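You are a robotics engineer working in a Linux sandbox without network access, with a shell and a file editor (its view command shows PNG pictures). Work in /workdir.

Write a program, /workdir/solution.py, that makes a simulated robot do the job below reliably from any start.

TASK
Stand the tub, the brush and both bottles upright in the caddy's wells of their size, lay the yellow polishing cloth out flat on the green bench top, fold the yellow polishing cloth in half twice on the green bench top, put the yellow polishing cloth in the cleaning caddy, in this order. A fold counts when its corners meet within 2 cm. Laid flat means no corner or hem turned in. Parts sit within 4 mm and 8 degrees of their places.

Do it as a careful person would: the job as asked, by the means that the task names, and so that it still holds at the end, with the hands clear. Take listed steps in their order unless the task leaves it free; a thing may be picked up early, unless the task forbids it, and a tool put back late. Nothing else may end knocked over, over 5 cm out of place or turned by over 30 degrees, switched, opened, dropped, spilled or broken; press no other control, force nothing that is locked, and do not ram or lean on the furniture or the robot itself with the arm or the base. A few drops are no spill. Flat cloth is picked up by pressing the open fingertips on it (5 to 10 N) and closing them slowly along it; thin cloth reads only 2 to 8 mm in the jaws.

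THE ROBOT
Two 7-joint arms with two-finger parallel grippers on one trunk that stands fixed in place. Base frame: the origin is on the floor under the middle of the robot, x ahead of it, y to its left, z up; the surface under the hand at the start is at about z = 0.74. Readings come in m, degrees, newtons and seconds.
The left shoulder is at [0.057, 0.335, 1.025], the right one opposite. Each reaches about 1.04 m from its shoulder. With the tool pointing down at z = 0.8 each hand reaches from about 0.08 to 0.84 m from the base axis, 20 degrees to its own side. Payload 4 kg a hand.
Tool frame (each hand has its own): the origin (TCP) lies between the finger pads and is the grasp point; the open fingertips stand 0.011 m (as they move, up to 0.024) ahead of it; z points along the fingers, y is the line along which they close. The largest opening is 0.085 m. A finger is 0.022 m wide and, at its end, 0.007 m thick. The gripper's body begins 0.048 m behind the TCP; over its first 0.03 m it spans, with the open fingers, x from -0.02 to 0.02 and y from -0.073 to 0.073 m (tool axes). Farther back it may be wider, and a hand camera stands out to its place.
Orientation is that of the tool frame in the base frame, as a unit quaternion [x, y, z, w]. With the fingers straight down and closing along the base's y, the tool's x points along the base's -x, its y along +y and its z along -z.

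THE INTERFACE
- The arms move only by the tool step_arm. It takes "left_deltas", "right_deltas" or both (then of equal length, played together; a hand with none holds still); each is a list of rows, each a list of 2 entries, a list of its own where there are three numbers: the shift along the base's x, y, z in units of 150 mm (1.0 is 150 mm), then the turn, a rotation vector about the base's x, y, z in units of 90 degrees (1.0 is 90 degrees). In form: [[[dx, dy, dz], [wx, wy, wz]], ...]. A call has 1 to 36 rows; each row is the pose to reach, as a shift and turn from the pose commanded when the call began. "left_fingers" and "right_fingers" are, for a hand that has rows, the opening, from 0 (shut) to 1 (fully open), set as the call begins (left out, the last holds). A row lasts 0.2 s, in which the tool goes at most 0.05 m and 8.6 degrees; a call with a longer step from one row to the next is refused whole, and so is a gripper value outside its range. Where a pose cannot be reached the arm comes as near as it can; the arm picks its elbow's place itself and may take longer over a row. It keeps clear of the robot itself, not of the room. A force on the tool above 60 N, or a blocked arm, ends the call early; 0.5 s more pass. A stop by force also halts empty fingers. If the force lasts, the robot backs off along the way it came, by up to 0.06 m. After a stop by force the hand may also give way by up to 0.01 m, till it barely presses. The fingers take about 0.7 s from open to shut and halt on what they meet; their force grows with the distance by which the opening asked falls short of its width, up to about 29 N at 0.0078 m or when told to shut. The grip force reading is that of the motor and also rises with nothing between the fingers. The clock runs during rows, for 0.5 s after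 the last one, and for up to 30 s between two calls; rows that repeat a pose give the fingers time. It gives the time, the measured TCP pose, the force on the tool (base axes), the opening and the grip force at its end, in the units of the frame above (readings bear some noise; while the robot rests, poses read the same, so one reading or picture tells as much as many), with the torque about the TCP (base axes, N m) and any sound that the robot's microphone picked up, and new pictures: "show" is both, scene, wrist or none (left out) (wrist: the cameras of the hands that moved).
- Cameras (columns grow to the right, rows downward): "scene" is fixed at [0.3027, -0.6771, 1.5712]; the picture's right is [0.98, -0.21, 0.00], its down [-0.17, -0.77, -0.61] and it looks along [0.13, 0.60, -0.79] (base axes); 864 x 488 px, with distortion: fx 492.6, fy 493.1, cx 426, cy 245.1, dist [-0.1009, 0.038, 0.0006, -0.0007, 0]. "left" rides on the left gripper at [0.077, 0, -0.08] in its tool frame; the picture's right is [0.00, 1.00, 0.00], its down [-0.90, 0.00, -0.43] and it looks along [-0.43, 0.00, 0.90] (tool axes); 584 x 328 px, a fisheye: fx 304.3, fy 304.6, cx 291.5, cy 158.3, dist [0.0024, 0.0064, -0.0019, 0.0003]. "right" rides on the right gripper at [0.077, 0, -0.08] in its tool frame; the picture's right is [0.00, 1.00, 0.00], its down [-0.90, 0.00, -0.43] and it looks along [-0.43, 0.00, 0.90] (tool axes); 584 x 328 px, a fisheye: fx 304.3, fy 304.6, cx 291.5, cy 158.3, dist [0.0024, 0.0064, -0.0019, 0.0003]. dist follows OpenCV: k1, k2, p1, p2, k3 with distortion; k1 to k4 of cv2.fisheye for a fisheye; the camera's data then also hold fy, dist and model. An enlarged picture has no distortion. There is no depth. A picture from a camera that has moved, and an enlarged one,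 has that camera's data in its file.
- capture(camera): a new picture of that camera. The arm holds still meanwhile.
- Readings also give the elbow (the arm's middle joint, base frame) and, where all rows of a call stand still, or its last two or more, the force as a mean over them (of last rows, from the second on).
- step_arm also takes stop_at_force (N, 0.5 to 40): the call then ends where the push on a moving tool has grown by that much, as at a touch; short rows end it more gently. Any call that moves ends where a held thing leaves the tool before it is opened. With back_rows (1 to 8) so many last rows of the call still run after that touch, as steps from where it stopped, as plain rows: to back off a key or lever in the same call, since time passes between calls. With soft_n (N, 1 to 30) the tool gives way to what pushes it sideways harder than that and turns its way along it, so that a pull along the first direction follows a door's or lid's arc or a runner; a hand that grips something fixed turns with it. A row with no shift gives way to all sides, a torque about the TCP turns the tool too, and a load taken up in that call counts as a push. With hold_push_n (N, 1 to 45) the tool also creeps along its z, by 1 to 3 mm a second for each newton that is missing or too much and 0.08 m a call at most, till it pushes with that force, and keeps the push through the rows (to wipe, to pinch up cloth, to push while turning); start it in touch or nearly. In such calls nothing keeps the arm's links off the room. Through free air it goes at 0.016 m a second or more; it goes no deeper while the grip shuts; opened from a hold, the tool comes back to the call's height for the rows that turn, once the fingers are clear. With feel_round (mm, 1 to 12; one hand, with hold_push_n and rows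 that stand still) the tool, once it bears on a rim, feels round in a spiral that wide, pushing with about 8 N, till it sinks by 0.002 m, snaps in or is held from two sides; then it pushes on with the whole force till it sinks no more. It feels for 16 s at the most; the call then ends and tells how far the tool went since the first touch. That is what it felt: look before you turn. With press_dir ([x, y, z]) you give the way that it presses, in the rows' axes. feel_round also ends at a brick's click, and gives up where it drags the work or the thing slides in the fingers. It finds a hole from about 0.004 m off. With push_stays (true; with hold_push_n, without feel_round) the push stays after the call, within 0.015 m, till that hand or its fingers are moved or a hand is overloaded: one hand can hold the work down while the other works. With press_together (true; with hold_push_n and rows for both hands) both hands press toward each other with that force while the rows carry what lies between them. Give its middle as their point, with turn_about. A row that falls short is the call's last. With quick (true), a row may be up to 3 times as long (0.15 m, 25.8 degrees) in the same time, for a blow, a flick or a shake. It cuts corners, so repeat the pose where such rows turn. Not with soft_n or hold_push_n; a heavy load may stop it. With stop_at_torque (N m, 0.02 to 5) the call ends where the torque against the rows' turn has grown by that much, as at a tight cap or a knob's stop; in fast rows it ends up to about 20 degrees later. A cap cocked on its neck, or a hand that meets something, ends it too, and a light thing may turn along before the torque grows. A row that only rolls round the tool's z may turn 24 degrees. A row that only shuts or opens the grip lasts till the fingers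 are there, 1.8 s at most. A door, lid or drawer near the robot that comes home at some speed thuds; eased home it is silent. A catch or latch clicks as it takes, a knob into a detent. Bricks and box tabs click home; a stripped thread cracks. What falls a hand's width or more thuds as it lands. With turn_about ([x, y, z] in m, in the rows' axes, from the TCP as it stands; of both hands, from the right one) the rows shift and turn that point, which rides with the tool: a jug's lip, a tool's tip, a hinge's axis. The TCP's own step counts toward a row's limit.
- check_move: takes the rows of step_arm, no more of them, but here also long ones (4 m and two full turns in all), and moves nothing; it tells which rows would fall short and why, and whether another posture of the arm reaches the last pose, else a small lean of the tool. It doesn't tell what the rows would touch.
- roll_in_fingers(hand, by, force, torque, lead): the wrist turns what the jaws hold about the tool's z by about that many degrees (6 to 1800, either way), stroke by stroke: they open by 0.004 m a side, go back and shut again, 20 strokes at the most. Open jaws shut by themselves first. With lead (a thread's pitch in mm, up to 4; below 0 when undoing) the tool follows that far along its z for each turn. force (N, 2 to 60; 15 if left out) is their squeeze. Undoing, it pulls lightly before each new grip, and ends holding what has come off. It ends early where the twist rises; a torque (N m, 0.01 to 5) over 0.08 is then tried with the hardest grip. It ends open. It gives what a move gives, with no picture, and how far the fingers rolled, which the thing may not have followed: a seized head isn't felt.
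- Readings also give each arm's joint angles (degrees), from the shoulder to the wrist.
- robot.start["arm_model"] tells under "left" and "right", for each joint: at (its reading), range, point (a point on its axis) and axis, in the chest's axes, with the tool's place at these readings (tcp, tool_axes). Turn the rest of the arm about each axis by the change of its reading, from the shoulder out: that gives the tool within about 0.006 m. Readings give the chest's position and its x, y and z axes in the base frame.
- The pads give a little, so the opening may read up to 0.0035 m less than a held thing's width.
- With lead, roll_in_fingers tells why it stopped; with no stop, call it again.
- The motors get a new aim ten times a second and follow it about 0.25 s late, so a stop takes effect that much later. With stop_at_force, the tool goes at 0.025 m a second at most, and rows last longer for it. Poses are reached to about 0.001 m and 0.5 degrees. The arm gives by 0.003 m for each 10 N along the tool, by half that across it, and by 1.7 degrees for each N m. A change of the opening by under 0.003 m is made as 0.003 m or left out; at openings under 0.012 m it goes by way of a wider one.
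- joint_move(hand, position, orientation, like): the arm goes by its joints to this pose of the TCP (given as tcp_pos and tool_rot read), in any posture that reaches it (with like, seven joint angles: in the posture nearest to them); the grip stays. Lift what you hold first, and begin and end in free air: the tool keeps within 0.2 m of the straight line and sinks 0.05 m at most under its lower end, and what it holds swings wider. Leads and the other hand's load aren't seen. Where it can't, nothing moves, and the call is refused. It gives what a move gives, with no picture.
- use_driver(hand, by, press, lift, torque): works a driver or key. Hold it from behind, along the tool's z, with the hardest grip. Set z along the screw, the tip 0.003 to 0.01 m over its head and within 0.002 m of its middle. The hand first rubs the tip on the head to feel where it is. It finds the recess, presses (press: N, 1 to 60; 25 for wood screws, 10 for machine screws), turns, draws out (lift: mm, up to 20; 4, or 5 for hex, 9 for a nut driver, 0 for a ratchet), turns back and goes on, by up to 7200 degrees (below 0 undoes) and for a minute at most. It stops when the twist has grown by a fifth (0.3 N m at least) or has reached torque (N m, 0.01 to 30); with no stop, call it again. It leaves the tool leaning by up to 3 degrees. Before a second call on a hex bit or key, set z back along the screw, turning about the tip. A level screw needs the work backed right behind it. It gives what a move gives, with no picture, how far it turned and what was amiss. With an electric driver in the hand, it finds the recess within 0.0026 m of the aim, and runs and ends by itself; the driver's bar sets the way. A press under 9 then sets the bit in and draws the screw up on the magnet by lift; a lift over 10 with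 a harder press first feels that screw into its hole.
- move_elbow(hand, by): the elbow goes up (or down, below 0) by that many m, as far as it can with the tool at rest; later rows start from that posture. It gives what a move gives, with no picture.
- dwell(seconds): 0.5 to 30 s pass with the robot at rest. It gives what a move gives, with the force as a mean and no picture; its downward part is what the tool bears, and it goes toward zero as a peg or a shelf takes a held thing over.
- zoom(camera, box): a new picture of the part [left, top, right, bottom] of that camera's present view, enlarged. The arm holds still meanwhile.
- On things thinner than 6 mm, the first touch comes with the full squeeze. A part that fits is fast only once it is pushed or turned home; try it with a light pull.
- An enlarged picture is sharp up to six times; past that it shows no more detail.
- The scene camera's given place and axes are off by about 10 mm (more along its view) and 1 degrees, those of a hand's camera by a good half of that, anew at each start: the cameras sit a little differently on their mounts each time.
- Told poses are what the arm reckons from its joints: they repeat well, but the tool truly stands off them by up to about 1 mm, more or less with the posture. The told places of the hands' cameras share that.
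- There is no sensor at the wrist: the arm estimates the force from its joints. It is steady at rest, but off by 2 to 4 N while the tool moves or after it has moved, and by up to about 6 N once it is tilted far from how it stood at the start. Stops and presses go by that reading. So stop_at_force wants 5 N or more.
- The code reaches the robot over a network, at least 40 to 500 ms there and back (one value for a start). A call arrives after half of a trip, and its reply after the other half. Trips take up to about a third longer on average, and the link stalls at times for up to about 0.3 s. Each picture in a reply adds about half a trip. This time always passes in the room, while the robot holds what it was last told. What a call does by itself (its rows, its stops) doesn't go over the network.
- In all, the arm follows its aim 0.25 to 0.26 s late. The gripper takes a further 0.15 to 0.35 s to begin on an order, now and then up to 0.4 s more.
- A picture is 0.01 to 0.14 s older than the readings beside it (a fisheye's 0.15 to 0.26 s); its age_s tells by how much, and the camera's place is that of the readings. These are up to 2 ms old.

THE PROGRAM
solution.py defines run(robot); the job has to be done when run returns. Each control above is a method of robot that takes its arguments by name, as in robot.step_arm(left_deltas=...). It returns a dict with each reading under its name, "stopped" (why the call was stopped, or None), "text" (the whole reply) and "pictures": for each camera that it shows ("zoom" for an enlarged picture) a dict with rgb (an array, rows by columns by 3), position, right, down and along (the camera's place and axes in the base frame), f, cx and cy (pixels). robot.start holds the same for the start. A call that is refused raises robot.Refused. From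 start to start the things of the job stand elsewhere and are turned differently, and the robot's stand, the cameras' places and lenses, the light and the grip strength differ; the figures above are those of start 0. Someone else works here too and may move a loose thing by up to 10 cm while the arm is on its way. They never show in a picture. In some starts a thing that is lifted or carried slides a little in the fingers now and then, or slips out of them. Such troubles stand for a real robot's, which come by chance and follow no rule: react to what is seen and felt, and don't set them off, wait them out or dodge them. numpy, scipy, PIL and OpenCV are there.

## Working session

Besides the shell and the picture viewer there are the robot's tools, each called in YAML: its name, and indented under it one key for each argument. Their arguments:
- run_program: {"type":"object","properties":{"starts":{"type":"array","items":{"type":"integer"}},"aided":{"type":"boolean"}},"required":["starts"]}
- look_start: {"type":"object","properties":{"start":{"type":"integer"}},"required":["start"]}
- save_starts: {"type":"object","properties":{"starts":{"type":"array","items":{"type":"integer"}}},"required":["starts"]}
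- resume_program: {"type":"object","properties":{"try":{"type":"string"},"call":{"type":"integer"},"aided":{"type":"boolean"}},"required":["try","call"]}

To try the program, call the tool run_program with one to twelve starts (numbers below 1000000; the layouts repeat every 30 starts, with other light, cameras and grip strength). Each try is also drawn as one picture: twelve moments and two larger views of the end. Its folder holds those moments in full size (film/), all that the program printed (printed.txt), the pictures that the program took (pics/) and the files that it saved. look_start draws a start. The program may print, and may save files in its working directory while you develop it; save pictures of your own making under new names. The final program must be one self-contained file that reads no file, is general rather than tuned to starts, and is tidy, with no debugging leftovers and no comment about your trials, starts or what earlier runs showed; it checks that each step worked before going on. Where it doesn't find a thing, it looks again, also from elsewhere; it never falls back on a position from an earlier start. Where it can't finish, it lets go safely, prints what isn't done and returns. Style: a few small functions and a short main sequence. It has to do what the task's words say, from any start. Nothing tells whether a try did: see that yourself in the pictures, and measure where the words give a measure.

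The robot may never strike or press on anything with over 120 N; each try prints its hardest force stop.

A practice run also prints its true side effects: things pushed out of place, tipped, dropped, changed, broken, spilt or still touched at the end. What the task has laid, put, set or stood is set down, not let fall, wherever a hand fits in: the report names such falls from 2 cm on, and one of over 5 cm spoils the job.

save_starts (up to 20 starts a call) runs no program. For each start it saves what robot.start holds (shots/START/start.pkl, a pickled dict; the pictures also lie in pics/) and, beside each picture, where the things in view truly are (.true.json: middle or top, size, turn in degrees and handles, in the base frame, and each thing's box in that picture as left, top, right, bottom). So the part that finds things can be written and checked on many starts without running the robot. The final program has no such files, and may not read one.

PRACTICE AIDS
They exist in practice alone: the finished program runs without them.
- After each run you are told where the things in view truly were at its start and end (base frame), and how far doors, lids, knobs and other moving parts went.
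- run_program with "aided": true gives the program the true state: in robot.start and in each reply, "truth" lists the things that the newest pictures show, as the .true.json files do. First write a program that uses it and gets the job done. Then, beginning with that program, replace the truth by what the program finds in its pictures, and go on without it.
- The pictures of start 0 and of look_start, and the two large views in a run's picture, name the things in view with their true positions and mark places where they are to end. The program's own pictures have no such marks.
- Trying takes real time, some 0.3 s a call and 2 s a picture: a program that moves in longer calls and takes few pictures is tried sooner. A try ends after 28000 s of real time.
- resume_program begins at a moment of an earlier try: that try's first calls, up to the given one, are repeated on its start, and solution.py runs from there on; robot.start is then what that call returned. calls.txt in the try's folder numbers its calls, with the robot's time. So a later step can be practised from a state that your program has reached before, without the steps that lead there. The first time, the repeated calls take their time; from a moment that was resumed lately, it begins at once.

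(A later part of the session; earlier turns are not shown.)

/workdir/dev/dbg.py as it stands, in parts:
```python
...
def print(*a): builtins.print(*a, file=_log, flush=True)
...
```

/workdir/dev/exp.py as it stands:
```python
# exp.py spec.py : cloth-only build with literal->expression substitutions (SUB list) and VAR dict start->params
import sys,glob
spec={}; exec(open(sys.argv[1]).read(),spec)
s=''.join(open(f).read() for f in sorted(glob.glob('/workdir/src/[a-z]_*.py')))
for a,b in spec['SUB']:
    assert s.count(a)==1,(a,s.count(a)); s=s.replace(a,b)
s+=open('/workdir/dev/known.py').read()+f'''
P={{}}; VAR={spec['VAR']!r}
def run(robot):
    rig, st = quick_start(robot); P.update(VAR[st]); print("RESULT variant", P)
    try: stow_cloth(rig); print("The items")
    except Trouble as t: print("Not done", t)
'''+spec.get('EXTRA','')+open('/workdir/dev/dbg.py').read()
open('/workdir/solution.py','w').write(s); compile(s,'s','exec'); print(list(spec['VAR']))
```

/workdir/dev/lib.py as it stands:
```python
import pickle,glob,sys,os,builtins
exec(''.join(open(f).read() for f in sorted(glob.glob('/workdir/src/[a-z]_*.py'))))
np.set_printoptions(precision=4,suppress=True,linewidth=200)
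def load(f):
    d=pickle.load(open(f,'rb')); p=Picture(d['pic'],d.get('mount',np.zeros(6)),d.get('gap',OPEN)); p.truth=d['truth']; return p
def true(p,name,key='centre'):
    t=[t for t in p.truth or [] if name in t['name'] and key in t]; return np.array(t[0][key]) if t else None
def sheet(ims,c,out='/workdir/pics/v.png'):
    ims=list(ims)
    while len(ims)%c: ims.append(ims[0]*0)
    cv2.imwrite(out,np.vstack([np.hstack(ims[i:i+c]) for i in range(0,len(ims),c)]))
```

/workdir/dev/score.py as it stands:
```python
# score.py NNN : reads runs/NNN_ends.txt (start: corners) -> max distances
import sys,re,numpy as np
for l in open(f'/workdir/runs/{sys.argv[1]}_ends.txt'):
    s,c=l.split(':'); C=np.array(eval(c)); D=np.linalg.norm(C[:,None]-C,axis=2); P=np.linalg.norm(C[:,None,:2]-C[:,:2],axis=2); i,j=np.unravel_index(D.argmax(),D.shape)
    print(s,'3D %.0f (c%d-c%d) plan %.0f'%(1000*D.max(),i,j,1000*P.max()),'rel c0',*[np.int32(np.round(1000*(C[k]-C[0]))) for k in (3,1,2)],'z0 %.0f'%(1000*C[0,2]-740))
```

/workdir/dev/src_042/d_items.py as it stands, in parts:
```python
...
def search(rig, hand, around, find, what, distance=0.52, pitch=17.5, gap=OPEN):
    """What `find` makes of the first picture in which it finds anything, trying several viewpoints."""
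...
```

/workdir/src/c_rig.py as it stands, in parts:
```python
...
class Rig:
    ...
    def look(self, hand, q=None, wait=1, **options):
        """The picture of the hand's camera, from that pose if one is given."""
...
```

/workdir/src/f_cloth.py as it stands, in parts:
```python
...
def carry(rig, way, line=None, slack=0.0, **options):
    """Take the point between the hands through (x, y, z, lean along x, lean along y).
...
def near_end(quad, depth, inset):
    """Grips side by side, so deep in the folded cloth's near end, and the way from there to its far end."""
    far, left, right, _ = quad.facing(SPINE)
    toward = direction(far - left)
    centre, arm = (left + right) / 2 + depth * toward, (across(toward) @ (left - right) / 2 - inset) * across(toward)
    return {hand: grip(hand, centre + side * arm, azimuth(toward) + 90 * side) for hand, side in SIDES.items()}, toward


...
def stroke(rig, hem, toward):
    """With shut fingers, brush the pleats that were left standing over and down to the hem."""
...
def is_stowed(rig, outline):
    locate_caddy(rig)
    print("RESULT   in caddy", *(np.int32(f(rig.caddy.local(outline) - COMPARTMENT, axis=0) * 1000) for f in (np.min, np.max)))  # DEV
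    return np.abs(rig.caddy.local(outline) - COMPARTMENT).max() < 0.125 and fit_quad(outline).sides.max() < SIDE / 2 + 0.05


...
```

```bash
cd /workdir && for s in 150 151 152 153 154 155 156 157 158 159 160 161; do echo -n "$s: "; grep "\['pinch', 'stow'\]\|\['carry', 'stow'\]" runs/052_start$s/log.txt | tail -n +2 | python3 -c "
import sys,re
t0=None
for l in sys.stdin:
    t=float(re.search(r't=([\d.]+)',l)[1]); g=re.findall(r'g([\d.]+/\d+)',l); z=re.findall(r'\[[-\d. ]+ ([\d.]+) *\] F',l)
    print('%4.1fs'%(t-t0) if t0 else '',' '.join(g).rjust(15),end=' |'); t0=t
print()"; done; grep -A12 "\['pinch', 'stow'\]" runs/052_start156/log.txt | head -14 | cut -c1-260
```

```text
150:    72.5/3 72.8/4 | 4.3s 11.2/23 14.0/23 | 1.8s  6.7/23 11.2/25 | 5.8s  6.7/23 11.2/24 | 4.3s  6.7/22 11.2/24 |
151:    71.6/3 70.8/3 | 4.0s  8.4/36 10.4/38 | 1.0s  6.8/30 10.0/38 | 6.0s  6.0/28 10.0/36 | 4.4s  6.4/28 10.0/36 |
152:    71.2/3 72.1/5 | 4.2s  6.5/29 11.6/34 | 1.5s   6.0/28 8.3/37 | 6.0s   5.6/26 8.0/36 | 4.4s   6.0/28 8.0/36 |
153:    72.4/3 73.1/4 | 3.8s  8.5/13 11.2/24 | 1.0s   6.8/9 11.2/23 | 6.1s   6.1/9 11.2/23 | 4.7s   6.5/8 11.2/22 |
154:    72.4/4 73.2/4 | 4.8s 12.0/19 14.8/20 | 1.1s 10.8/16 14.8/20 | 6.1s  7.6/10 14.8/20 | 4.6s  7.6/10 14.8/20 |
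155:    71.5/3 72.0/5 | 3.5s   8.7/41 6.0/27 | 1.0s   6.9/32 6.0/26 | 6.0s   6.0/31 6.0/26 | 4.5s   6.0/30 6.0/26 |
156:    71.6/4 72.0/5 | 4.6s   6.0/27 9.2/37 | 1.0s   6.0/27 7.6/30 | 6.5s   6.0/27 7.2/30 | 4.4s   6.0/26 7.2/30 |
157:    72.4/2 72.8/5 | 4.8s  10.8/20 9.2/20 | 0.8s   8.0/15 7.6/18 | 6.1s   6.0/11 7.2/16 | 4.3s   6.0/11 7.2/17 |
158:    71.6/4 72.1/4 | 3.9s  10.0/26 7.7/19 | 1.1s   9.2/23 6.8/17 | 6.3s   8.8/22 6.8/18 | 4.5s   8.8/22 6.8/17 |
159:    71.6/4 72.0/4 | 5.7s   6.7/18 7.6/38 | 1.4s   4.8/40 6.7/34 | 6.0s   4.8/40 6.7/34 | 4.4s   4.8/40 6.7/35 |
160:    72.7/5 71.5/4 | 5.9s  6.5/14 11.5/27 | 1.7s  5.3/28 10.7/28 | 6.1s  5.3/28 11.2/28 | 4.5s  5.3/28 10.7/28 |
161:    71.5/3 72.8/4 | 4.8s  8.8/23 11.2/27 | 1.2s  6.1/16 10.9/26 | 6.6s  6.1/16 11.2/26 | 4.6s  6.1/16 11.5/26 |
#170 810s t=425.0 ['pinch', 'stow'] s | l [ 0.5157 -0.0973  0.7653] F[0.7,-0.6,-0.3] g70.0/0 q[36,60,-16,63,16,59,-125] | r [ 0.479  -0.2133  0.7651] F[0.7,-0.7,0.2] g70.4/0 q[15,41,0,108,1,31,-125]
#171 817s t=426.6 ['pinch', 'stow'] s | l [ 0.5196 -0.0984  0.7572] F[1.2,1.5,11.0] g71.6/4 q[36,60,-15,64,16,56,-125] | r [ 0.4826 -0.2135  0.7569] F[2.4,-1.6,11.1] g72.0/5 q[16,42,0,109,1,29,-125]
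#172 852s t=431.2 ['pinch', 'stow'] s | l [ 0.5175 -0.1001  0.7671] F[0.8,0.1,13.3] g6.0/27 q[36,60,-15,64,16,58,-124] | r [ 0.4798 -0.2109  0.7683] F[-5.1,2.6,14.3] g9.2/37 q[16,40,0,109,1,31,-124]
#173 860s t=432.2 ['pinch', 'stow'] s | l [ 0.5159 -0.0976  0.7696] F[0.6,0.3,0.9] g6.0/27 q[36,60,-15,64,15,59,-124] | r [ 0.4788 -0.2135  0.7731] F[1.7,3.2,0.2] g7.6/30 q[15,40,0,109,1,32,-124]
RESULT   pinched [0.006, 0.0076]
#174 905s t=438.7 ['carry', 'stow'] s | l [0.6877 0.2841 0.9419] F[-0.5,-0.4,2.7] g6.0/27 q[7,34,-4,85,24,40,-118] | r [0.6879 0.1619 0.9407] F[0.2,0.2,-1.5] g7.2/30 q[42,58,1,36,10,62,-133]
#175 935s t=443.1 ['carry', 'stow'] s | l [0.5555 0.2901 0.7813] F[-0.6,-1.1,1.7] g6.0/26 q[-14,42,-19,107,12,22,-100] | r [0.556  0.1687 0.7821] F[0.4,1.6,0.8] g7.2/30 q[51,70,2,35,12,74,-144]
#176 pic 38 right ['stow', 'stow_cloth']
#177 949s t=445.5 ['stow', 'stow_cloth'] s | l [0.556  0.2903 0.7811] F[-0.6,0.9,1.6] g40.0/0 q[-13,42,-19,106,12,23,-101] | r [0.5561 0.1685 0.7809] F[0.6,-0.7,-1.5] g40.4/0 q[51,70,2,35,11,74,-144]
#178 954s t=446.7 ['stow', 'stow_cloth'] s | l [0.5554 0.2905 0.7968] F[0.0,1.0,0.7] g40.0/0 q[-14,40,-20,106,12,26,-100] | r [0.5559 0.1678 0.7976] F[-1.0,0.4,-1.3] g40.4/0 q[51,68,2,37,11,74,-144]
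#179 960s t=448.8 ['stow', 'stow_cloth'] s | l [0.5058 0.2908 0.7968] F[1.6,1.8,1.9] g40.0/0 q[-14,36,-19,116,11,20,-100] | r [0.5058 0.168  0.7978] F[1.0,-0.4,-0.5] g40.4/0 q[55,62,2,50,12,68,-149]
#180 962s t=450.4 ['rise', 'survey'] s | l [0.5063 0.2909 0.9532] F[1.4,1.0,1.0] g40.0/0 q[-23,20,-29,104,4,47,-96] | r [0.5065 0.1673 0.9525] F[0.9,0.1,-1.1] g40.4/0 q[55,56,3,36,10,88,-144]
#181 968s t=457.1 ['swing', 'park'] j | l [0.4494 0.5002 1.0437] F[0.8,-0.7,1.7] g40.0/0 q[-36,18,-17,87,5,76,19]
#182 974s t=463.9 ['swing', 'survey'] j | r [ 0.44   -0.1648  1.2202] F[0.6,0.2,-1.6] g40.4/0 q[18,4,-13,73,10,88,-30]
```

```bash
cd /workdir && cat dev/pleat.py; grep -n " pic " runs/051_start24/log.txt | cut -c1-70 | sed -n 5,16p
```

```text
# pleat.py run starts name : crops round the fingertips from the pictures of that function
exec(open('/workdir/dev/lib.py').read()); ims=[]
for s in sys.argv[2].split(','):
    fs=sorted(glob.glob(f'/workdir/runs/{sys.argv[1]}_start{s}/*_{sys.argv[3]}.pkl'))
    for f in [fs[int(i)] for i in sys.argv[4].split(',')]:
        im=pickle.load(open(f,'rb'))['pic']['rgb']
        if im.shape[0]==328 and im.shape[1]==584 and 'z' not in sys.argv: im=im[130:290,212:372]
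        im=cv2.resize(im[:,:,::-1],(320,320*im.shape[0]//im.shape[1]),interpolation=cv2.INTER_CUBIC); cv2.putText(im,s,(4,16),0,.6,(0,0,255),2); ims.append(im)
sheet(ims,4)
35:#32 pic 5 right ['search', 'survey'] [[0.335, -0.4, 0.744], [0.434,
51:#46 pic 6 right ['search', 'survey'] [[0.323, -0.448, 0.744], [0.32
66:#59 pic 7 right ['search', 'survey'] [[0.604, -0.386, 0.75], [0.308
69:#61 pic 8 right ['sight_corner', 'fold_again'] [[0.604, -0.386, 0.7
76:#66 pic 9 right ['fold_again', 'stow_cloth'] [[0.588, -0.384, 0.751
78:#68 pic 10 right ['sight_corner', 'fold_again'] [[0.588, -0.384, 0.
83:#72 pic 11 right ['fold_again', 'stow_cloth'] [[0.588, -0.384, 0.74
90:#79 pic 12 right ['search', 'survey'] [[0.591, -0.385, 0.745], [0.5
93:#82 pic 13 right ['search', 'survey'] [[0.591, -0.385, 0.745], [0.5
97:#85 pic 14 left ['search', 'locate_caddy'] [[0.591, -0.385, 0.745],
103:#90 pic 15 right ['stow', 'stow_cloth'] [[0.568, -0.378, 0.746], [
105:#92 pic 16 right ['stow', 'stow_cloth'] [[0.693, 0.031, 0.811], [0
```

```bash
cd /workdir && cat > dev/t_pl.py <<'E'
exec(open('/workdir/dev/lib.py').read()); ims=[]
for s in (5,6,14,23,4,15,3,10,11,17,24):
    d=f'/workdir/runs/051_start{s}'; f=sorted(glob.glob(d+'/*_fold_again.pkl'))[0]; D=pickle.load(open(f,'rb')); im=D['pic']['rgb'][140:270,227:357]
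    im=cv2.resize(im[:,:,::-1],(390,390),interpolation=cv2.INTER_CUBIC); cv2.putText(im,'%d g%.1f'%(s,1000*D['gap']),(4,20),0,.7,(0,0,255),2); ims.append(im)
sheet(ims,4)
E
python3 dev/t_pl.py
```

```text
(no output)
```

View /workdir/pics/v.png

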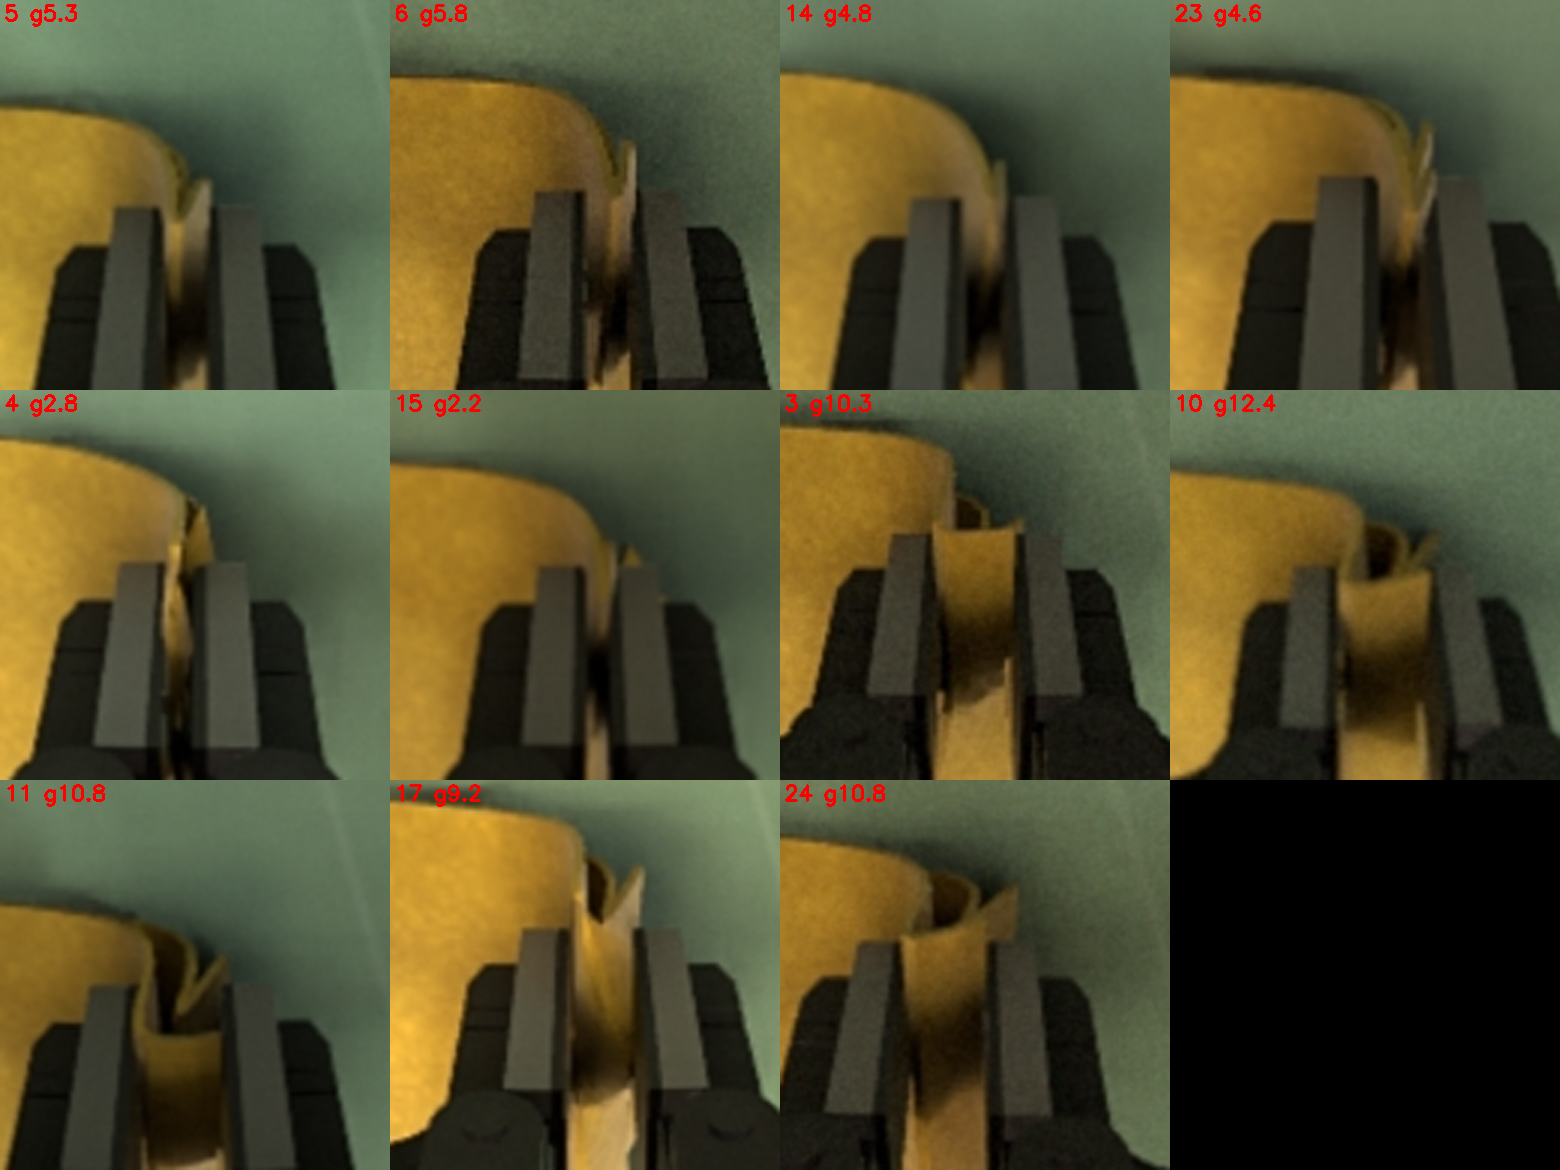

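```bash
cd /workdir && sed -i "s/glob.glob(d+'\/\*_fold_again.pkl'))\[0\]/glob.glob(d+'\/*_'+sys.argv[1]+'.pkl'))[int(sys.argv[2])]/; s/\[140:270,227:357\]/[120:280,212:372]/" dev/t_pl.py && python3 dev/t_pl.py stow 0
```

```text
(no output)
```

View /workdir/pics/v.png

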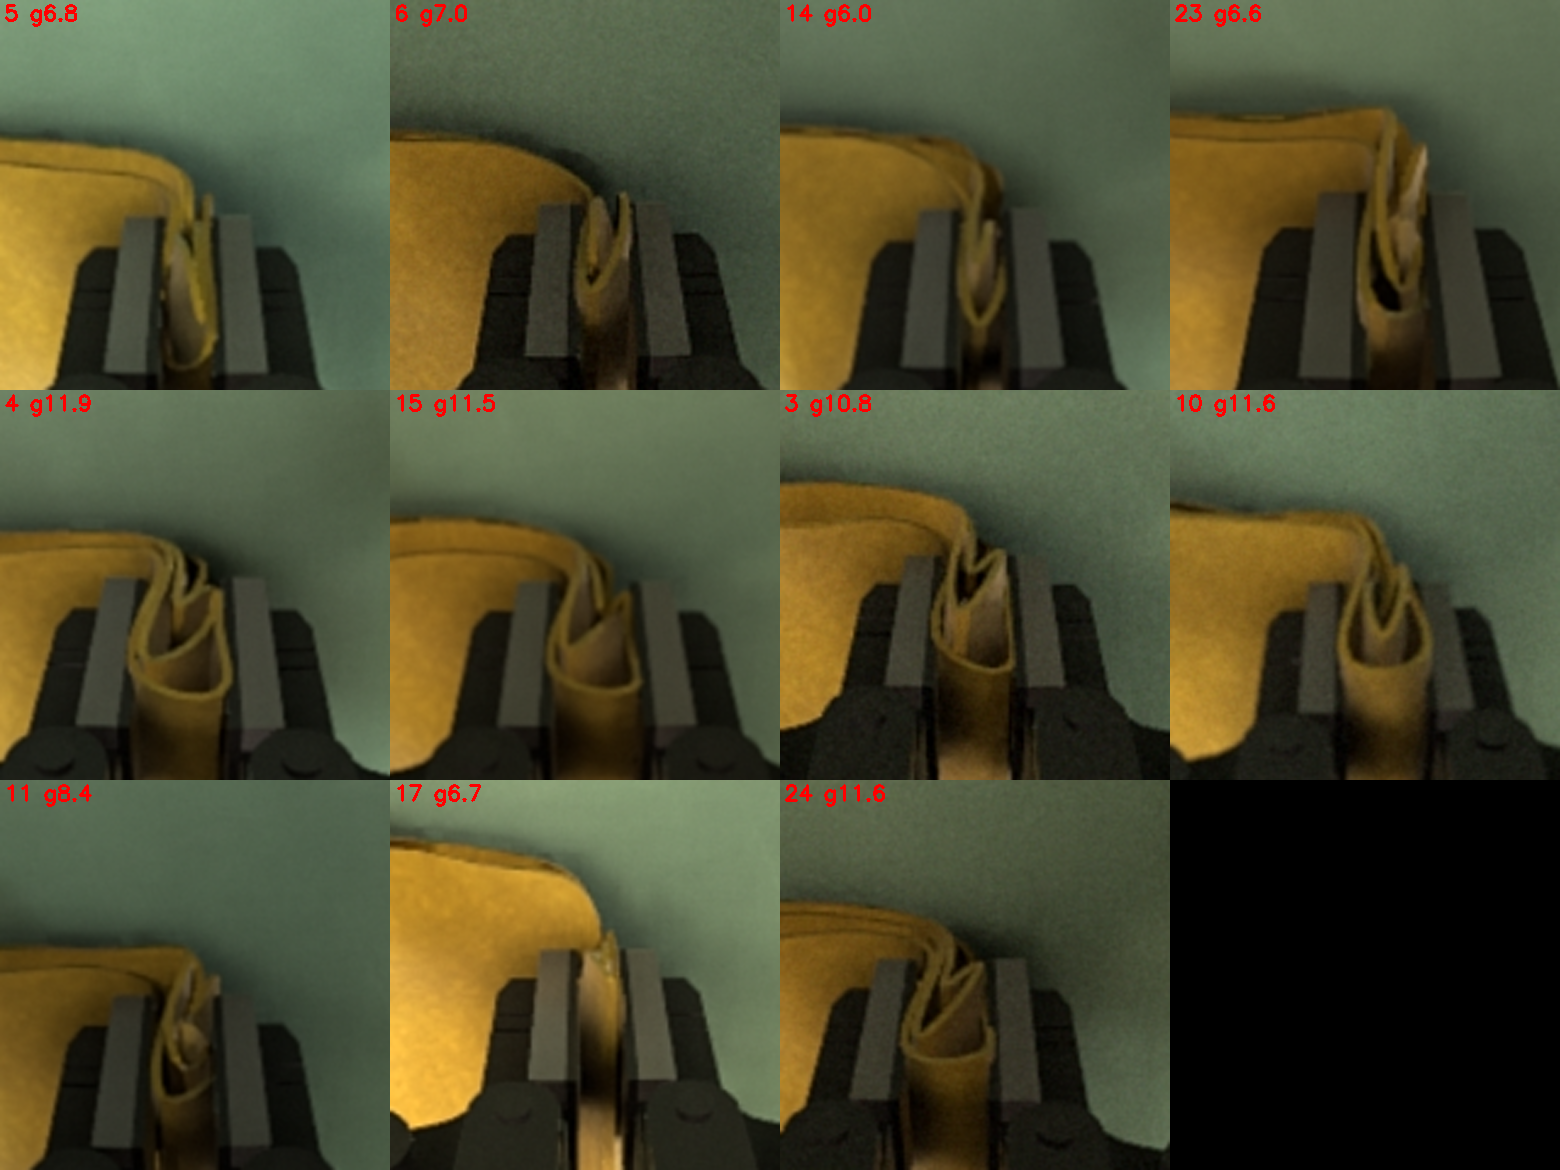

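```bash
cd /workdir && cat > dev/x53.py <<'E'
SUB=[("range(24)","range(7)"),
("thickness=0.0045, aside=None):","thickness=0.0045, aside=None, shut=0):"),
("press_dir=[0, 0, -1], gap=0)","press_dir=[0, 0, -1], gap=shut)"),
("[0, 0, 0.012], gap=0)","[0, 0, 0.012], gap=shut)"),
("near_end(quad, 0.0175, 0.017)","near_end(quad, P['fd'], 0.017)"),
("gap=0.042, wait=2)","gap=P['fg'], wait=2)"),
("0.042, 12, 0.005)","P['fg'], 12, 0.005)\n    rig.look('right')"),
("    stroke(rig, end + 0.044","    rig.look('right')\n    stroke(rig, end + 0.044"),
("near_end(quad, 0.0295, 0.018)[0], 0.07, 14, 0.009)\n","near_end(quad, P['sd'], 0.018)[0], P['sg'], 14, 0.009, shut=P['shut'])\n    rig.look('right')\n"),
("    carry(rig, way[2:], step=0.015)\n","    rig.look('right')\n    carry(rig, way[2:], step=0.015)\n"),
("        if last == 5 and is_stowed(rig, outline):","        if last == 5:")]
S=[4,14,24,10,23,11,17,8,3,5,6,15]
VAR={s:dict([dict(fg=.035,fd=.015),dict(fg=.031,fd=.013)][k%2],sg=.062,sd=.0245,shut=[0,.007][k//2%2]) for k,s in enumerate(S)}
E
python3 dev/exp.py dev/x53.py
```

```text
[4, 14, 24, 10, 23, 11, 17, 8, 3, 5, 6, 15]
```

run_program:
  starts: [4,14,24,10,23,11,17,8,3,5,6,15]
  aided: true

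```text
start 4: the program ran to its end; ended at 274 s after 106 calls; force stops 0; side effects: none; picture: runs/053_start4/film.png
truly, at the start (base frame, m): cleaning caddy middle [0.44, 0.063, 0.754], turned -92.0 degrees; green swab tub middle [0.258, 0.167, 0.78], turned -92.0 degrees; blue screen spray middle [0.252, 0.037, 0.792], turned -92.0 degrees; red keyboard brush middle [0.255, 0.099, 0.78], turned -92.0 degrees; orange dropper bottle middle [0.25, -0.021, 0.779], turned -92.0 degrees; yellow polishing cloth middle [0.395, -0.337, 0.759], its own corners [[0.462, -0.36, 0.741], [0.472, -0.266, 0.741], [0.305, -0.354, 0.741], [0.391, -0.463, 0.741]], 25% lying open; green bench top top [0.53, -0.355, 0.74], turned -90.0 degrees; cleaning caddy top [0.441, 0.097, 0.744], turned -92.0 degrees; bottle tray middle [0.254, 0.079, 0.744], turned -92.0 degrees
truly, at the end (base frame, m): cleaning caddy middle [0.44, 0.063, 0.754], turned -92.0 degrees; green swab tub middle [0.258, 0.167, 0.78], turned -92.0 degrees; blue screen spray middle [0.252, 0.037, 0.792], turned -92.0 degrees; red keyboard brush middle [0.255, 0.099, 0.78], turned -92.0 degrees; orange dropper bottle middle [0.25, -0.021, 0.779], turned -92.0 degrees; yellow polishing cloth middle [0.483, 0.11, 0.751], its own corners [[0.541, 0.038, 0.766], [0.536, 0.039, 0.78], [0.526, 0.042, 0.782], [0.543, 0.042, 0.767]], 22% lying open; green bench top top [0.53, -0.355, 0.74], turned -90.0 degrees; cleaning caddy top [0.441, 0.097, 0.744], turned -92.0 degrees; bottle tray middle [0.254, 0.079, 0.744], turned -92.0 degrees

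start 14: the program ran to its end; ended at 296 s after 100 calls; force stops 0; side effects: none; picture: runs/053_start14/film.png
truly, at the start (base frame, m): cleaning caddy middle [0.444, 0.074, 0.754], turned -91.0 degrees; green swab tub middle [0.265, 0.16, 0.78], turned -96.0 degrees; blue screen spray middle [0.251, 0.03, 0.792], turned -96.0 degrees; red keyboard brush middle [0.257, 0.092, 0.78], turned -96.0 degrees; orange dropper bottle middle [0.244, -0.027, 0.779], turned -96.0 degrees; yellow polishing cloth middle [0.395, -0.337, 0.759], its own corners [[0.462, -0.36, 0.741], [0.472, -0.266, 0.741], [0.305, -0.354, 0.741], [0.391, -0.463, 0.741]], 25% lying open; green bench top top [0.53, -0.355, 0.74], turned -90.0 degrees; cleaning caddy top [0.445, 0.108, 0.744], turned -91.0 degrees; bottle tray middle [0.255, 0.072, 0.744], turned -96.0 degrees
truly, at the end (base frame, m): cleaning caddy middle [0.444, 0.074, 0.754], turned -91.0 degrees; green swab tub middle [0.265, 0.16, 0.78], turned -96.0 degrees; blue screen spray middle [0.251, 0.03, 0.792], turned -96.0 degrees; red keyboard brush middle [0.257, 0.092, 0.78], turned -96.0 degrees; orange dropper bottle middle [0.244, -0.027, 0.779], turned -96.0 degrees; yellow polishing cloth middle [0.49, 0.114, 0.753], its own corners [[0.546, 0.038, 0.773], [0.541, 0.04, 0.778], [0.535, 0.033, 0.769], [0.547, 0.044, 0.772]], 23% lying open; green bench top top [0.53, -0.355, 0.74], turned -90.0 degrees; cleaning caddy top [0.445, 0.108, 0.744], turned -91.0 degrees; bottle tray middle [0.255, 0.072, 0.744], turned -96.0 degrees

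start 24: the program ran to its end; ended at 268 s after 106 calls; force stops 0; side effects: none; picture: runs/053_start24/film.png
truly, at the start (base frame, m): cleaning caddy middle [0.54, 0.059, 0.754], turned -89.0 degrees; green swab tub middle [0.352, 0.177, 0.78], turned -89.0 degrees; blue screen spray middle [0.354, 0.047, 0.792], turned -89.0 degrees; red keyboard brush middle [0.353, 0.109, 0.78], turned -89.0 degrees; orange dropper bottle middle [0.355, -0.011, 0.779], turned -89.0 degrees; yellow polishing cloth middle [0.495, -0.337, 0.759], its own corners [[0.562, -0.36, 0.741], [0.572, -0.266, 0.741], [0.405, -0.354, 0.741], [0.491, -0.463, 0.741]], 25% lying open; green bench top top [0.63, -0.355, 0.74], turned -90.0 degrees; cleaning caddy top [0.54, 0.093, 0.744], turned -89.0 degrees; bottle tray middle [0.353, 0.089, 0.744], turned -89.0 degrees
truly, at the end (base frame, m): cleaning caddy middle [0.54, 0.059, 0.754], turned -89.0 degrees; green swab tub middle [0.352, 0.177, 0.78], turned -89.0 degrees; blue screen spray middle [0.354, 0.047, 0.792], turned -89.0 degrees; red keyboard brush middle [0.353, 0.109, 0.78], turned -89.0 degrees; orange dropper bottle middle [0.355, -0.011, 0.779], turned -89.0 degrees; yellow polishing cloth middle [0.584, 0.103, 0.752], its own corners [[0.642, 0.024, 0.766], [0.641, 0.025, 0.773], [0.642, 0.02, 0.765], [0.644, 0.029, 0.766]], 23% lying open; green bench top top [0.63, -0.355, 0.74], turned -90.0 degrees; cleaning caddy top [0.54, 0.093, 0.744], turned -89.0 degrees; bottle tray middle [0.353, 0.089, 0.744], turned -89.0 degrees

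start 10: the program ran to its end; ended at 251 s after 100 calls; force stops 0; side effects: none; picture: runs/053_start10/film.png
truly, at the start (base frame, m): cleaning caddy middle [0.437, 0.266, 0.754], turned -90.0 degrees; green swab tub middle [0.263, 0.325, 0.78], turned -89.0 degrees; blue screen spray middle [0.265, 0.195, 0.792], turned -89.0 degrees; red keyboard brush middle [0.264, 0.257, 0.78], turned -89.0 degrees; orange dropper bottle middle [0.266, 0.137, 0.779], turned -89.0 degrees; yellow polishing cloth middle [0.395, -0.187, 0.759], its own corners [[0.462, -0.21, 0.741], [0.472, -0.116, 0.741], [0.305, -0.204, 0.741], [0.391, -0.313, 0.741]], 25% lying open; green bench top top [0.53, -0.205, 0.74], turned -90.0 degrees; cleaning caddy top [0.437, 0.3, 0.744], turned -90.0 degrees; bottle tray middle [0.264, 0.237, 0.744], turned -89.0 degrees
truly, at the end (base frame, m): cleaning caddy middle [0.437, 0.266, 0.754], turned -90.0 degrees; green swab tub middle [0.263, 0.325, 0.78], turned -89.0 degrees; blue screen spray middle [0.265, 0.195, 0.792], turned -89.0 degrees; red keyboard brush middle [0.264, 0.257, 0.78], turned -89.0 degrees; orange dropper bottle middle [0.266, 0.137, 0.779], turned -89.0 degrees; yellow polishing cloth middle [0.483, 0.311, 0.754], its own corners [[0.543, 0.233, 0.783], [0.535, 0.227, 0.768], [0.527, 0.229, 0.756], [0.543, 0.242, 0.786]], 24% lying open; green bench top top [0.53, -0.205, 0.74], turned -90.0 degrees; cleaning caddy top [0.437, 0.3, 0.744], turned -90.0 degrees; bottle tray middle [0.264, 0.237, 0.744], turned -89.0 degrees

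start 23: the program ran to its end; ended at 297 s after 130 calls; force stops 0; side effects: none; picture: runs/053_start23/film.png
truly, at the start (base frame, m): cleaning caddy middle [0.505, 0.27, 0.754], turned -90.0 degrees; green swab tub middle [0.331, 0.367, 0.78], turned -91.0 degrees; blue screen spray middle [0.329, 0.237, 0.792], turned -91.0 degrees; red keyboard brush middle [0.33, 0.299, 0.78], turned -91.0 degrees; orange dropper bottle middle [0.327, 0.179, 0.779], turned -91.0 degrees; yellow polishing cloth middle [0.445, -0.137, 0.759], its own corners [[0.512, -0.16, 0.741], [0.522, -0.066, 0.741], [0.355, -0.154, 0.741], [0.441, -0.263, 0.741]], 25% lying open; green bench top top [0.58, -0.155, 0.74], turned -90.0 degrees; cleaning caddy top [0.505, 0.304, 0.744], turned -90.0 degrees; bottle tray middle [0.33, 0.279, 0.744], turned -91.0 degrees
truly, at the end (base frame, m): cleaning caddy middle [0.505, 0.27, 0.754], turned -90.0 degrees; green swab tub middle [0.331, 0.367, 0.78], turned -91.0 degrees; blue screen spray middle [0.329, 0.237, 0.792], turned -91.0 degrees; red keyboard brush middle [0.33, 0.299, 0.78], turned -91.0 degrees; orange dropper bottle middle [0.327, 0.179, 0.779], turned -91.0 degrees; yellow polishing cloth middle [0.467, -0.08, 0.743], its own corners [[0.626, 0.074, 0.741], [0.602, -0.239, 0.747], [0.32, -0.241, 0.743], [0.321, 0.067, 0.741]], 94% lying open; green bench top top [0.58, -0.155, 0.74], turned -90.0 degrees; cleaning caddy top [0.505, 0.304, 0.744], turned -90.0 degrees; bottle tray middle [0.33, 0.279, 0.744], turned -91.0 degrees

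start 11: the program ran to its end; ended at 256 s after 97 calls; force stops 0; side effects: none; picture: runs/053_start11/film.png
truly, at the start (base frame, m): cleaning caddy middle [0.555, 0.22, 0.754], turned -90.0 degrees; green swab tub middle [0.363, 0.331, 0.78], turned -90.0 degrees; blue screen spray middle [0.362, 0.201, 0.792], turned -90.0 degrees; red keyboard brush middle [0.363, 0.263, 0.78], turned -90.0 degrees; orange dropper bottle middle [0.362, 0.143, 0.779], turned -90.0 degrees; yellow polishing cloth middle [0.495, -0.187, 0.759], its own corners [[0.562, -0.21, 0.741], [0.572, -0.116, 0.741], [0.405, -0.204, 0.741], [0.491, -0.313, 0.741]], 25% lying open; green bench top top [0.63, -0.205, 0.74], turned -90.0 degrees; cleaning caddy top [0.555, 0.254, 0.744], turned -90.0 degrees; bottle tray middle [0.362, 0.243, 0.744], turned -90.0 degrees
truly, at the end (base frame, m): cleaning caddy middle [0.555, 0.22, 0.754], turned -90.0 degrees; green swab tub middle [0.363, 0.331, 0.78], turned -90.0 degrees; blue screen spray middle [0.362, 0.201, 0.792], turned -90.0 degrees; red keyboard brush middle [0.363, 0.263, 0.78], turned -90.0 degrees; orange dropper bottle middle [0.362, 0.143, 0.779], turned -90.0 degrees; yellow polishing cloth middle [0.598, 0.268, 0.757], its own corners [[0.662, 0.188, 0.773], [0.645, 0.189, 0.772], [0.537, 0.285, 0.767], [0.69, 0.218, 0.787]], 25% lying open; green bench top top [0.63, -0.205, 0.74], turned -90.0 degrees; cleaning caddy top [0.555, 0.254, 0.744], turned -90.0 degrees; bottle tray middle [0.362, 0.243, 0.744], turned -90.0 degrees

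start 17: the program ran to its end; ended at 320 s after 118 calls; force stops 0; side effects: polishing cloth is still touched; picture: runs/053_start17/film.png
truly, at the start (base frame, m): cleaning caddy middle [0.543, 0.221, 0.754], turned -87.0 degrees; green swab tub middle [0.362, 0.31, 0.78], turned -94.0 degrees; blue screen spray middle [0.353, 0.18, 0.792], turned -94.0 degrees; red keyboard brush middle [0.357, 0.242, 0.78], turned -94.0 degrees; orange dropper bottle middle [0.349, 0.122, 0.779], turned -94.0 degrees; yellow polishing cloth middle [0.495, -0.187, 0.759], its own corners [[0.562, -0.21, 0.741], [0.572, -0.116, 0.741], [0.405, -0.204, 0.741], [0.491, -0.313, 0.741]], 25% lying open; green bench top top [0.63, -0.205, 0.74], turned -90.0 degrees; cleaning caddy top [0.542, 0.255, 0.744], turned -87.0 degrees; bottle tray middle [0.356, 0.222, 0.744], turned -94.0 degrees
truly, at the end (base frame, m): cleaning caddy middle [0.543, 0.221, 0.754], turned -87.0 degrees; green swab tub middle [0.362, 0.31, 0.78], turned -94.0 degrees; blue screen spray middle [0.353, 0.18, 0.792], turned -94.0 degrees; red keyboard brush middle [0.357, 0.242, 0.78], turned -94.0 degrees; orange dropper bottle middle [0.349, 0.122, 0.779], turned -94.0 degrees; yellow polishing cloth middle [0.539, -0.157, 0.75], its own corners [[0.631, -0.028, 0.746], [0.393, -0.159, 0.745], [0.637, -0.276, 0.746], [0.58, -0.151, 0.743]], 37% lying open; green bench top top [0.63, -0.205, 0.74], turned -90.0 degrees; cleaning caddy top [0.542, 0.255, 0.744], turned -87.0 degrees; bottle tray middle [0.356, 0.222, 0.744], turned -94.0 degrees

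start 8: the program ran to its end; ended at 274 s after 109 calls; force stops 0; side effects: none; picture: runs/053_start8/film.png
truly, at the start (base frame, m): cleaning caddy middle [0.6, 0.162, 0.754], turned -90.0 degrees; green swab tub middle [0.403, 0.246, 0.78], turned -90.0 degrees; blue screen spray middle [0.404, 0.116, 0.792], turned -90.0 degrees; red keyboard brush middle [0.404, 0.178, 0.78], turned -90.0 degrees; orange dropper bottle middle [0.405, 0.058, 0.779], turned -90.0 degrees; yellow polishing cloth middle [0.545, -0.237, 0.759], its own corners [[0.612, -0.26, 0.741], [0.622, -0.166, 0.741], [0.455, -0.254, 0.741], [0.541, -0.363, 0.741]], 25% lying open; green bench top top [0.68, -0.255, 0.74], turned -90.0 degrees; cleaning caddy top [0.6, 0.196, 0.744], turned -90.0 degrees; bottle tray middle [0.404, 0.158, 0.744], turned -90.0 degrees
truly, at the end (base frame, m): cleaning caddy middle [0.6, 0.162, 0.754], turned -90.0 degrees; green swab tub middle [0.403, 0.246, 0.78], turned -90.0 degrees; blue screen spray middle [0.404, 0.116, 0.792], turned -90.0 degrees; red keyboard brush middle [0.404, 0.178, 0.78], turned -90.0 degrees; orange dropper bottle middle [0.405, 0.058, 0.779], turned -90.0 degrees; yellow polishing cloth middle [0.551, -0.184, 0.742], its own corners [[0.7, -0.34, 0.744], [0.698, -0.03, 0.745], [0.395, -0.026, 0.741], [0.41, -0.322, 0.766]], 97% lying open; green bench top top [0.68, -0.255, 0.74], turned -90.0 degrees; cleaning caddy top [0.6, 0.196, 0.744], turned -90.0 degrees; bottle tray middle [0.404, 0.158, 0.744], turned -90.0 degrees

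start 3: the program ran to its end; ended at 251 s after 97 calls; force stops 0; side effects: none; picture: runs/053_start3/film.png
truly, at the start (base frame, m): cleaning caddy middle [0.553, 0.17, 0.754], turned -91.0 degrees; green swab tub middle [0.357, 0.254, 0.78], turned -90.0 degrees; blue screen spray middle [0.357, 0.124, 0.792], turned -90.0 degrees; red keyboard brush middle [0.357, 0.186, 0.78], turned -90.0 degrees; orange dropper bottle middle [0.358, 0.066, 0.779], turned -90.0 degrees; yellow polishing cloth middle [0.495, -0.237, 0.759], its own corners [[0.562, -0.26, 0.741], [0.572, -0.166, 0.741], [0.405, -0.254, 0.741], [0.491, -0.363, 0.741]], 25% lying open; green bench top top [0.63, -0.255, 0.74], turned -90.0 degrees; cleaning caddy top [0.554, 0.204, 0.744], turned -91.0 degrees; bottle tray middle [0.357, 0.166, 0.744], turned -90.0 degrees
truly, at the end (base frame, m): cleaning caddy middle [0.553, 0.17, 0.754], turned -91.0 degrees; green swab tub middle [0.357, 0.254, 0.78], turned -90.0 degrees; blue screen spray middle [0.357, 0.124, 0.792], turned -90.0 degrees; red keyboard brush middle [0.357, 0.186, 0.78], turned -90.0 degrees; orange dropper bottle middle [0.358, 0.066, 0.779], turned -90.0 degrees; yellow polishing cloth middle [0.598, 0.215, 0.753], its own corners [[0.656, 0.147, 0.784], [0.656, 0.141, 0.773], [0.656, 0.131, 0.764], [0.656, 0.155, 0.784]], 23% lying open; green bench top top [0.63, -0.255, 0.74], turned -90.0 degrees; cleaning caddy top [0.554, 0.204, 0.744], turned -91.0 degrees; bottle tray middle [0.357, 0.166, 0.744], turned -90.0 degrees

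start 5: the program ran to its end; ended at 261 s after 97 calls; force stops 0; side effects: none; picture: runs/053_start5/film.png
truly, at the start (base frame, m): cleaning caddy middle [0.555, 0.17, 0.754], turned -90.0 degrees; green swab tub middle [0.361, 0.256, 0.78], turned -90.0 degrees; blue screen spray middle [0.361, 0.126, 0.792], turned -90.0 degrees; red keyboard brush middle [0.361, 0.188, 0.78], turned -90.0 degrees; orange dropper bottle middle [0.36, 0.068, 0.779], turned -90.0 degrees; yellow polishing cloth middle [0.495, -0.237, 0.759], its own corners [[0.562, -0.26, 0.741], [0.572, -0.166, 0.741], [0.405, -0.254, 0.741], [0.491, -0.363, 0.741]], 25% lying open; green bench top top [0.63, -0.255, 0.74], turned -90.0 degrees; cleaning caddy top [0.555, 0.204, 0.744], turned -90.0 degrees; bottle tray middle [0.361, 0.168, 0.744], turned -90.0 degrees
truly, at the end (base frame, m): cleaning caddy middle [0.555, 0.17, 0.754], turned -90.0 degrees; green swab tub middle [0.361, 0.256, 0.78], turned -90.0 degrees; blue screen spray middle [0.361, 0.126, 0.792], turned -90.0 degrees; red keyboard brush middle [0.361, 0.188, 0.78], turned -90.0 degrees; orange dropper bottle middle [0.36, 0.068, 0.779], turned -90.0 degrees; yellow polishing cloth middle [0.613, 0.222, 0.758], its own corners [[0.688, 0.157, 0.755], [0.692, 0.161, 0.767], [0.645, 0.146, 0.775], [0.7, 0.174, 0.758]], 25% lying open; green bench top top [0.63, -0.255, 0.74], turned -90.0 degrees; cleaning caddy top [0.555, 0.204, 0.744], turned -90.0 degrees; bottle tray middle [0.361, 0.168, 0.744], turned -90.0 degrees

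start 6: the program ran to its end; ended at 289 s after 111 calls; force stops 0; side effects: none; picture: runs/053_start6/film.png
truly, at the start (base frame, m): cleaning caddy middle [0.549, 0.18, 0.754], turned -90.0 degrees; green swab tub middle [0.351, 0.28, 0.78], turned -88.0 degrees; blue screen spray middle [0.355, 0.15, 0.792], turned -88.0 degrees; red keyboard brush middle [0.353, 0.212, 0.78], turned -88.0 degrees; orange dropper bottle middle [0.357, 0.092, 0.779], turned -88.0 degrees; yellow polishing cloth middle [0.495, -0.237, 0.759], its own corners [[0.562, -0.26, 0.741], [0.572, -0.166, 0.741], [0.405, -0.254, 0.741], [0.491, -0.363, 0.741]], 25% lying open; green bench top top [0.63, -0.255, 0.74], turned -90.0 degrees; cleaning caddy top [0.549, 0.214, 0.744], turned -90.0 degrees; bottle tray middle [0.354, 0.192, 0.744], turned -88.0 degrees
truly, at the end (base frame, m): cleaning caddy middle [0.549, 0.18, 0.754], turned -90.0 degrees; green swab tub middle [0.351, 0.28, 0.78], turned -88.0 degrees; blue screen spray middle [0.355, 0.15, 0.792], turned -88.0 degrees; red keyboard brush middle [0.353, 0.212, 0.78], turned -88.0 degrees; orange dropper bottle middle [0.357, 0.092, 0.779], turned -88.0 degrees; yellow polishing cloth middle [0.591, 0.221, 0.751], its own corners [[0.651, 0.147, 0.773], [0.648, 0.147, 0.778], [0.647, 0.146, 0.764], [0.652, 0.152, 0.771]], 24% lying open; green bench top top [0.63, -0.255, 0.74], turned -90.0 degrees; cleaning caddy top [0.549, 0.214, 0.744], turned -90.0 degrees; bottle tray middle [0.354, 0.192, 0.744], turned -88.0 degrees

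start 15: the program ran to its end; ended at 261 s after 100 calls; force stops 0; side effects: none; picture: runs/053_start15/film.png
truly, at the start (base frame, m): cleaning caddy middle [0.499, 0.114, 0.754], turned -90.0 degrees; green swab tub middle [0.324, 0.199, 0.78], turned -91.0 degrees; blue screen spray middle [0.32, 0.069, 0.792], turned -91.0 degrees; red keyboard brush middle [0.322, 0.131, 0.78], turned -91.0 degrees; orange dropper bottle middle [0.319, 0.011, 0.779], turned -91.0 degrees; yellow polishing cloth middle [0.445, -0.287, 0.759], its own corners [[0.512, -0.31, 0.741], [0.522, -0.216, 0.741], [0.355, -0.304, 0.741], [0.441, -0.413, 0.741]], 25% lying open; green bench top top [0.58, -0.305, 0.74], turned -90.0 degrees; cleaning caddy top [0.5, 0.148, 0.744], turned -90.0 degrees; bottle tray middle [0.321, 0.111, 0.744], turned -91.0 degrees
truly, at the end (base frame, m): cleaning caddy middle [0.499, 0.114, 0.754], turned -90.0 degrees; green swab tub middle [0.324, 0.199, 0.78], turned -91.0 degrees; blue screen spray middle [0.32, 0.069, 0.792], turned -91.0 degrees; red keyboard brush middle [0.322, 0.131, 0.78], turned -91.0 degrees; orange dropper bottle middle [0.319, 0.011, 0.779], turned -91.0 degrees; yellow polishing cloth middle [0.542, 0.16, 0.753], its own corners [[0.601, 0.088, 0.775], [0.6, 0.088, 0.784], [0.599, 0.085, 0.774], [0.603, 0.094, 0.775]], 22% lying open; green bench top top [0.58, -0.305, 0.74], turned -90.0 degrees; cleaning caddy top [0.5, 0.148, 0.744], turned -90.0 degrees; bottle tray middle [0.321, 0.111, 0.744], turned -91.0 degrees
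```

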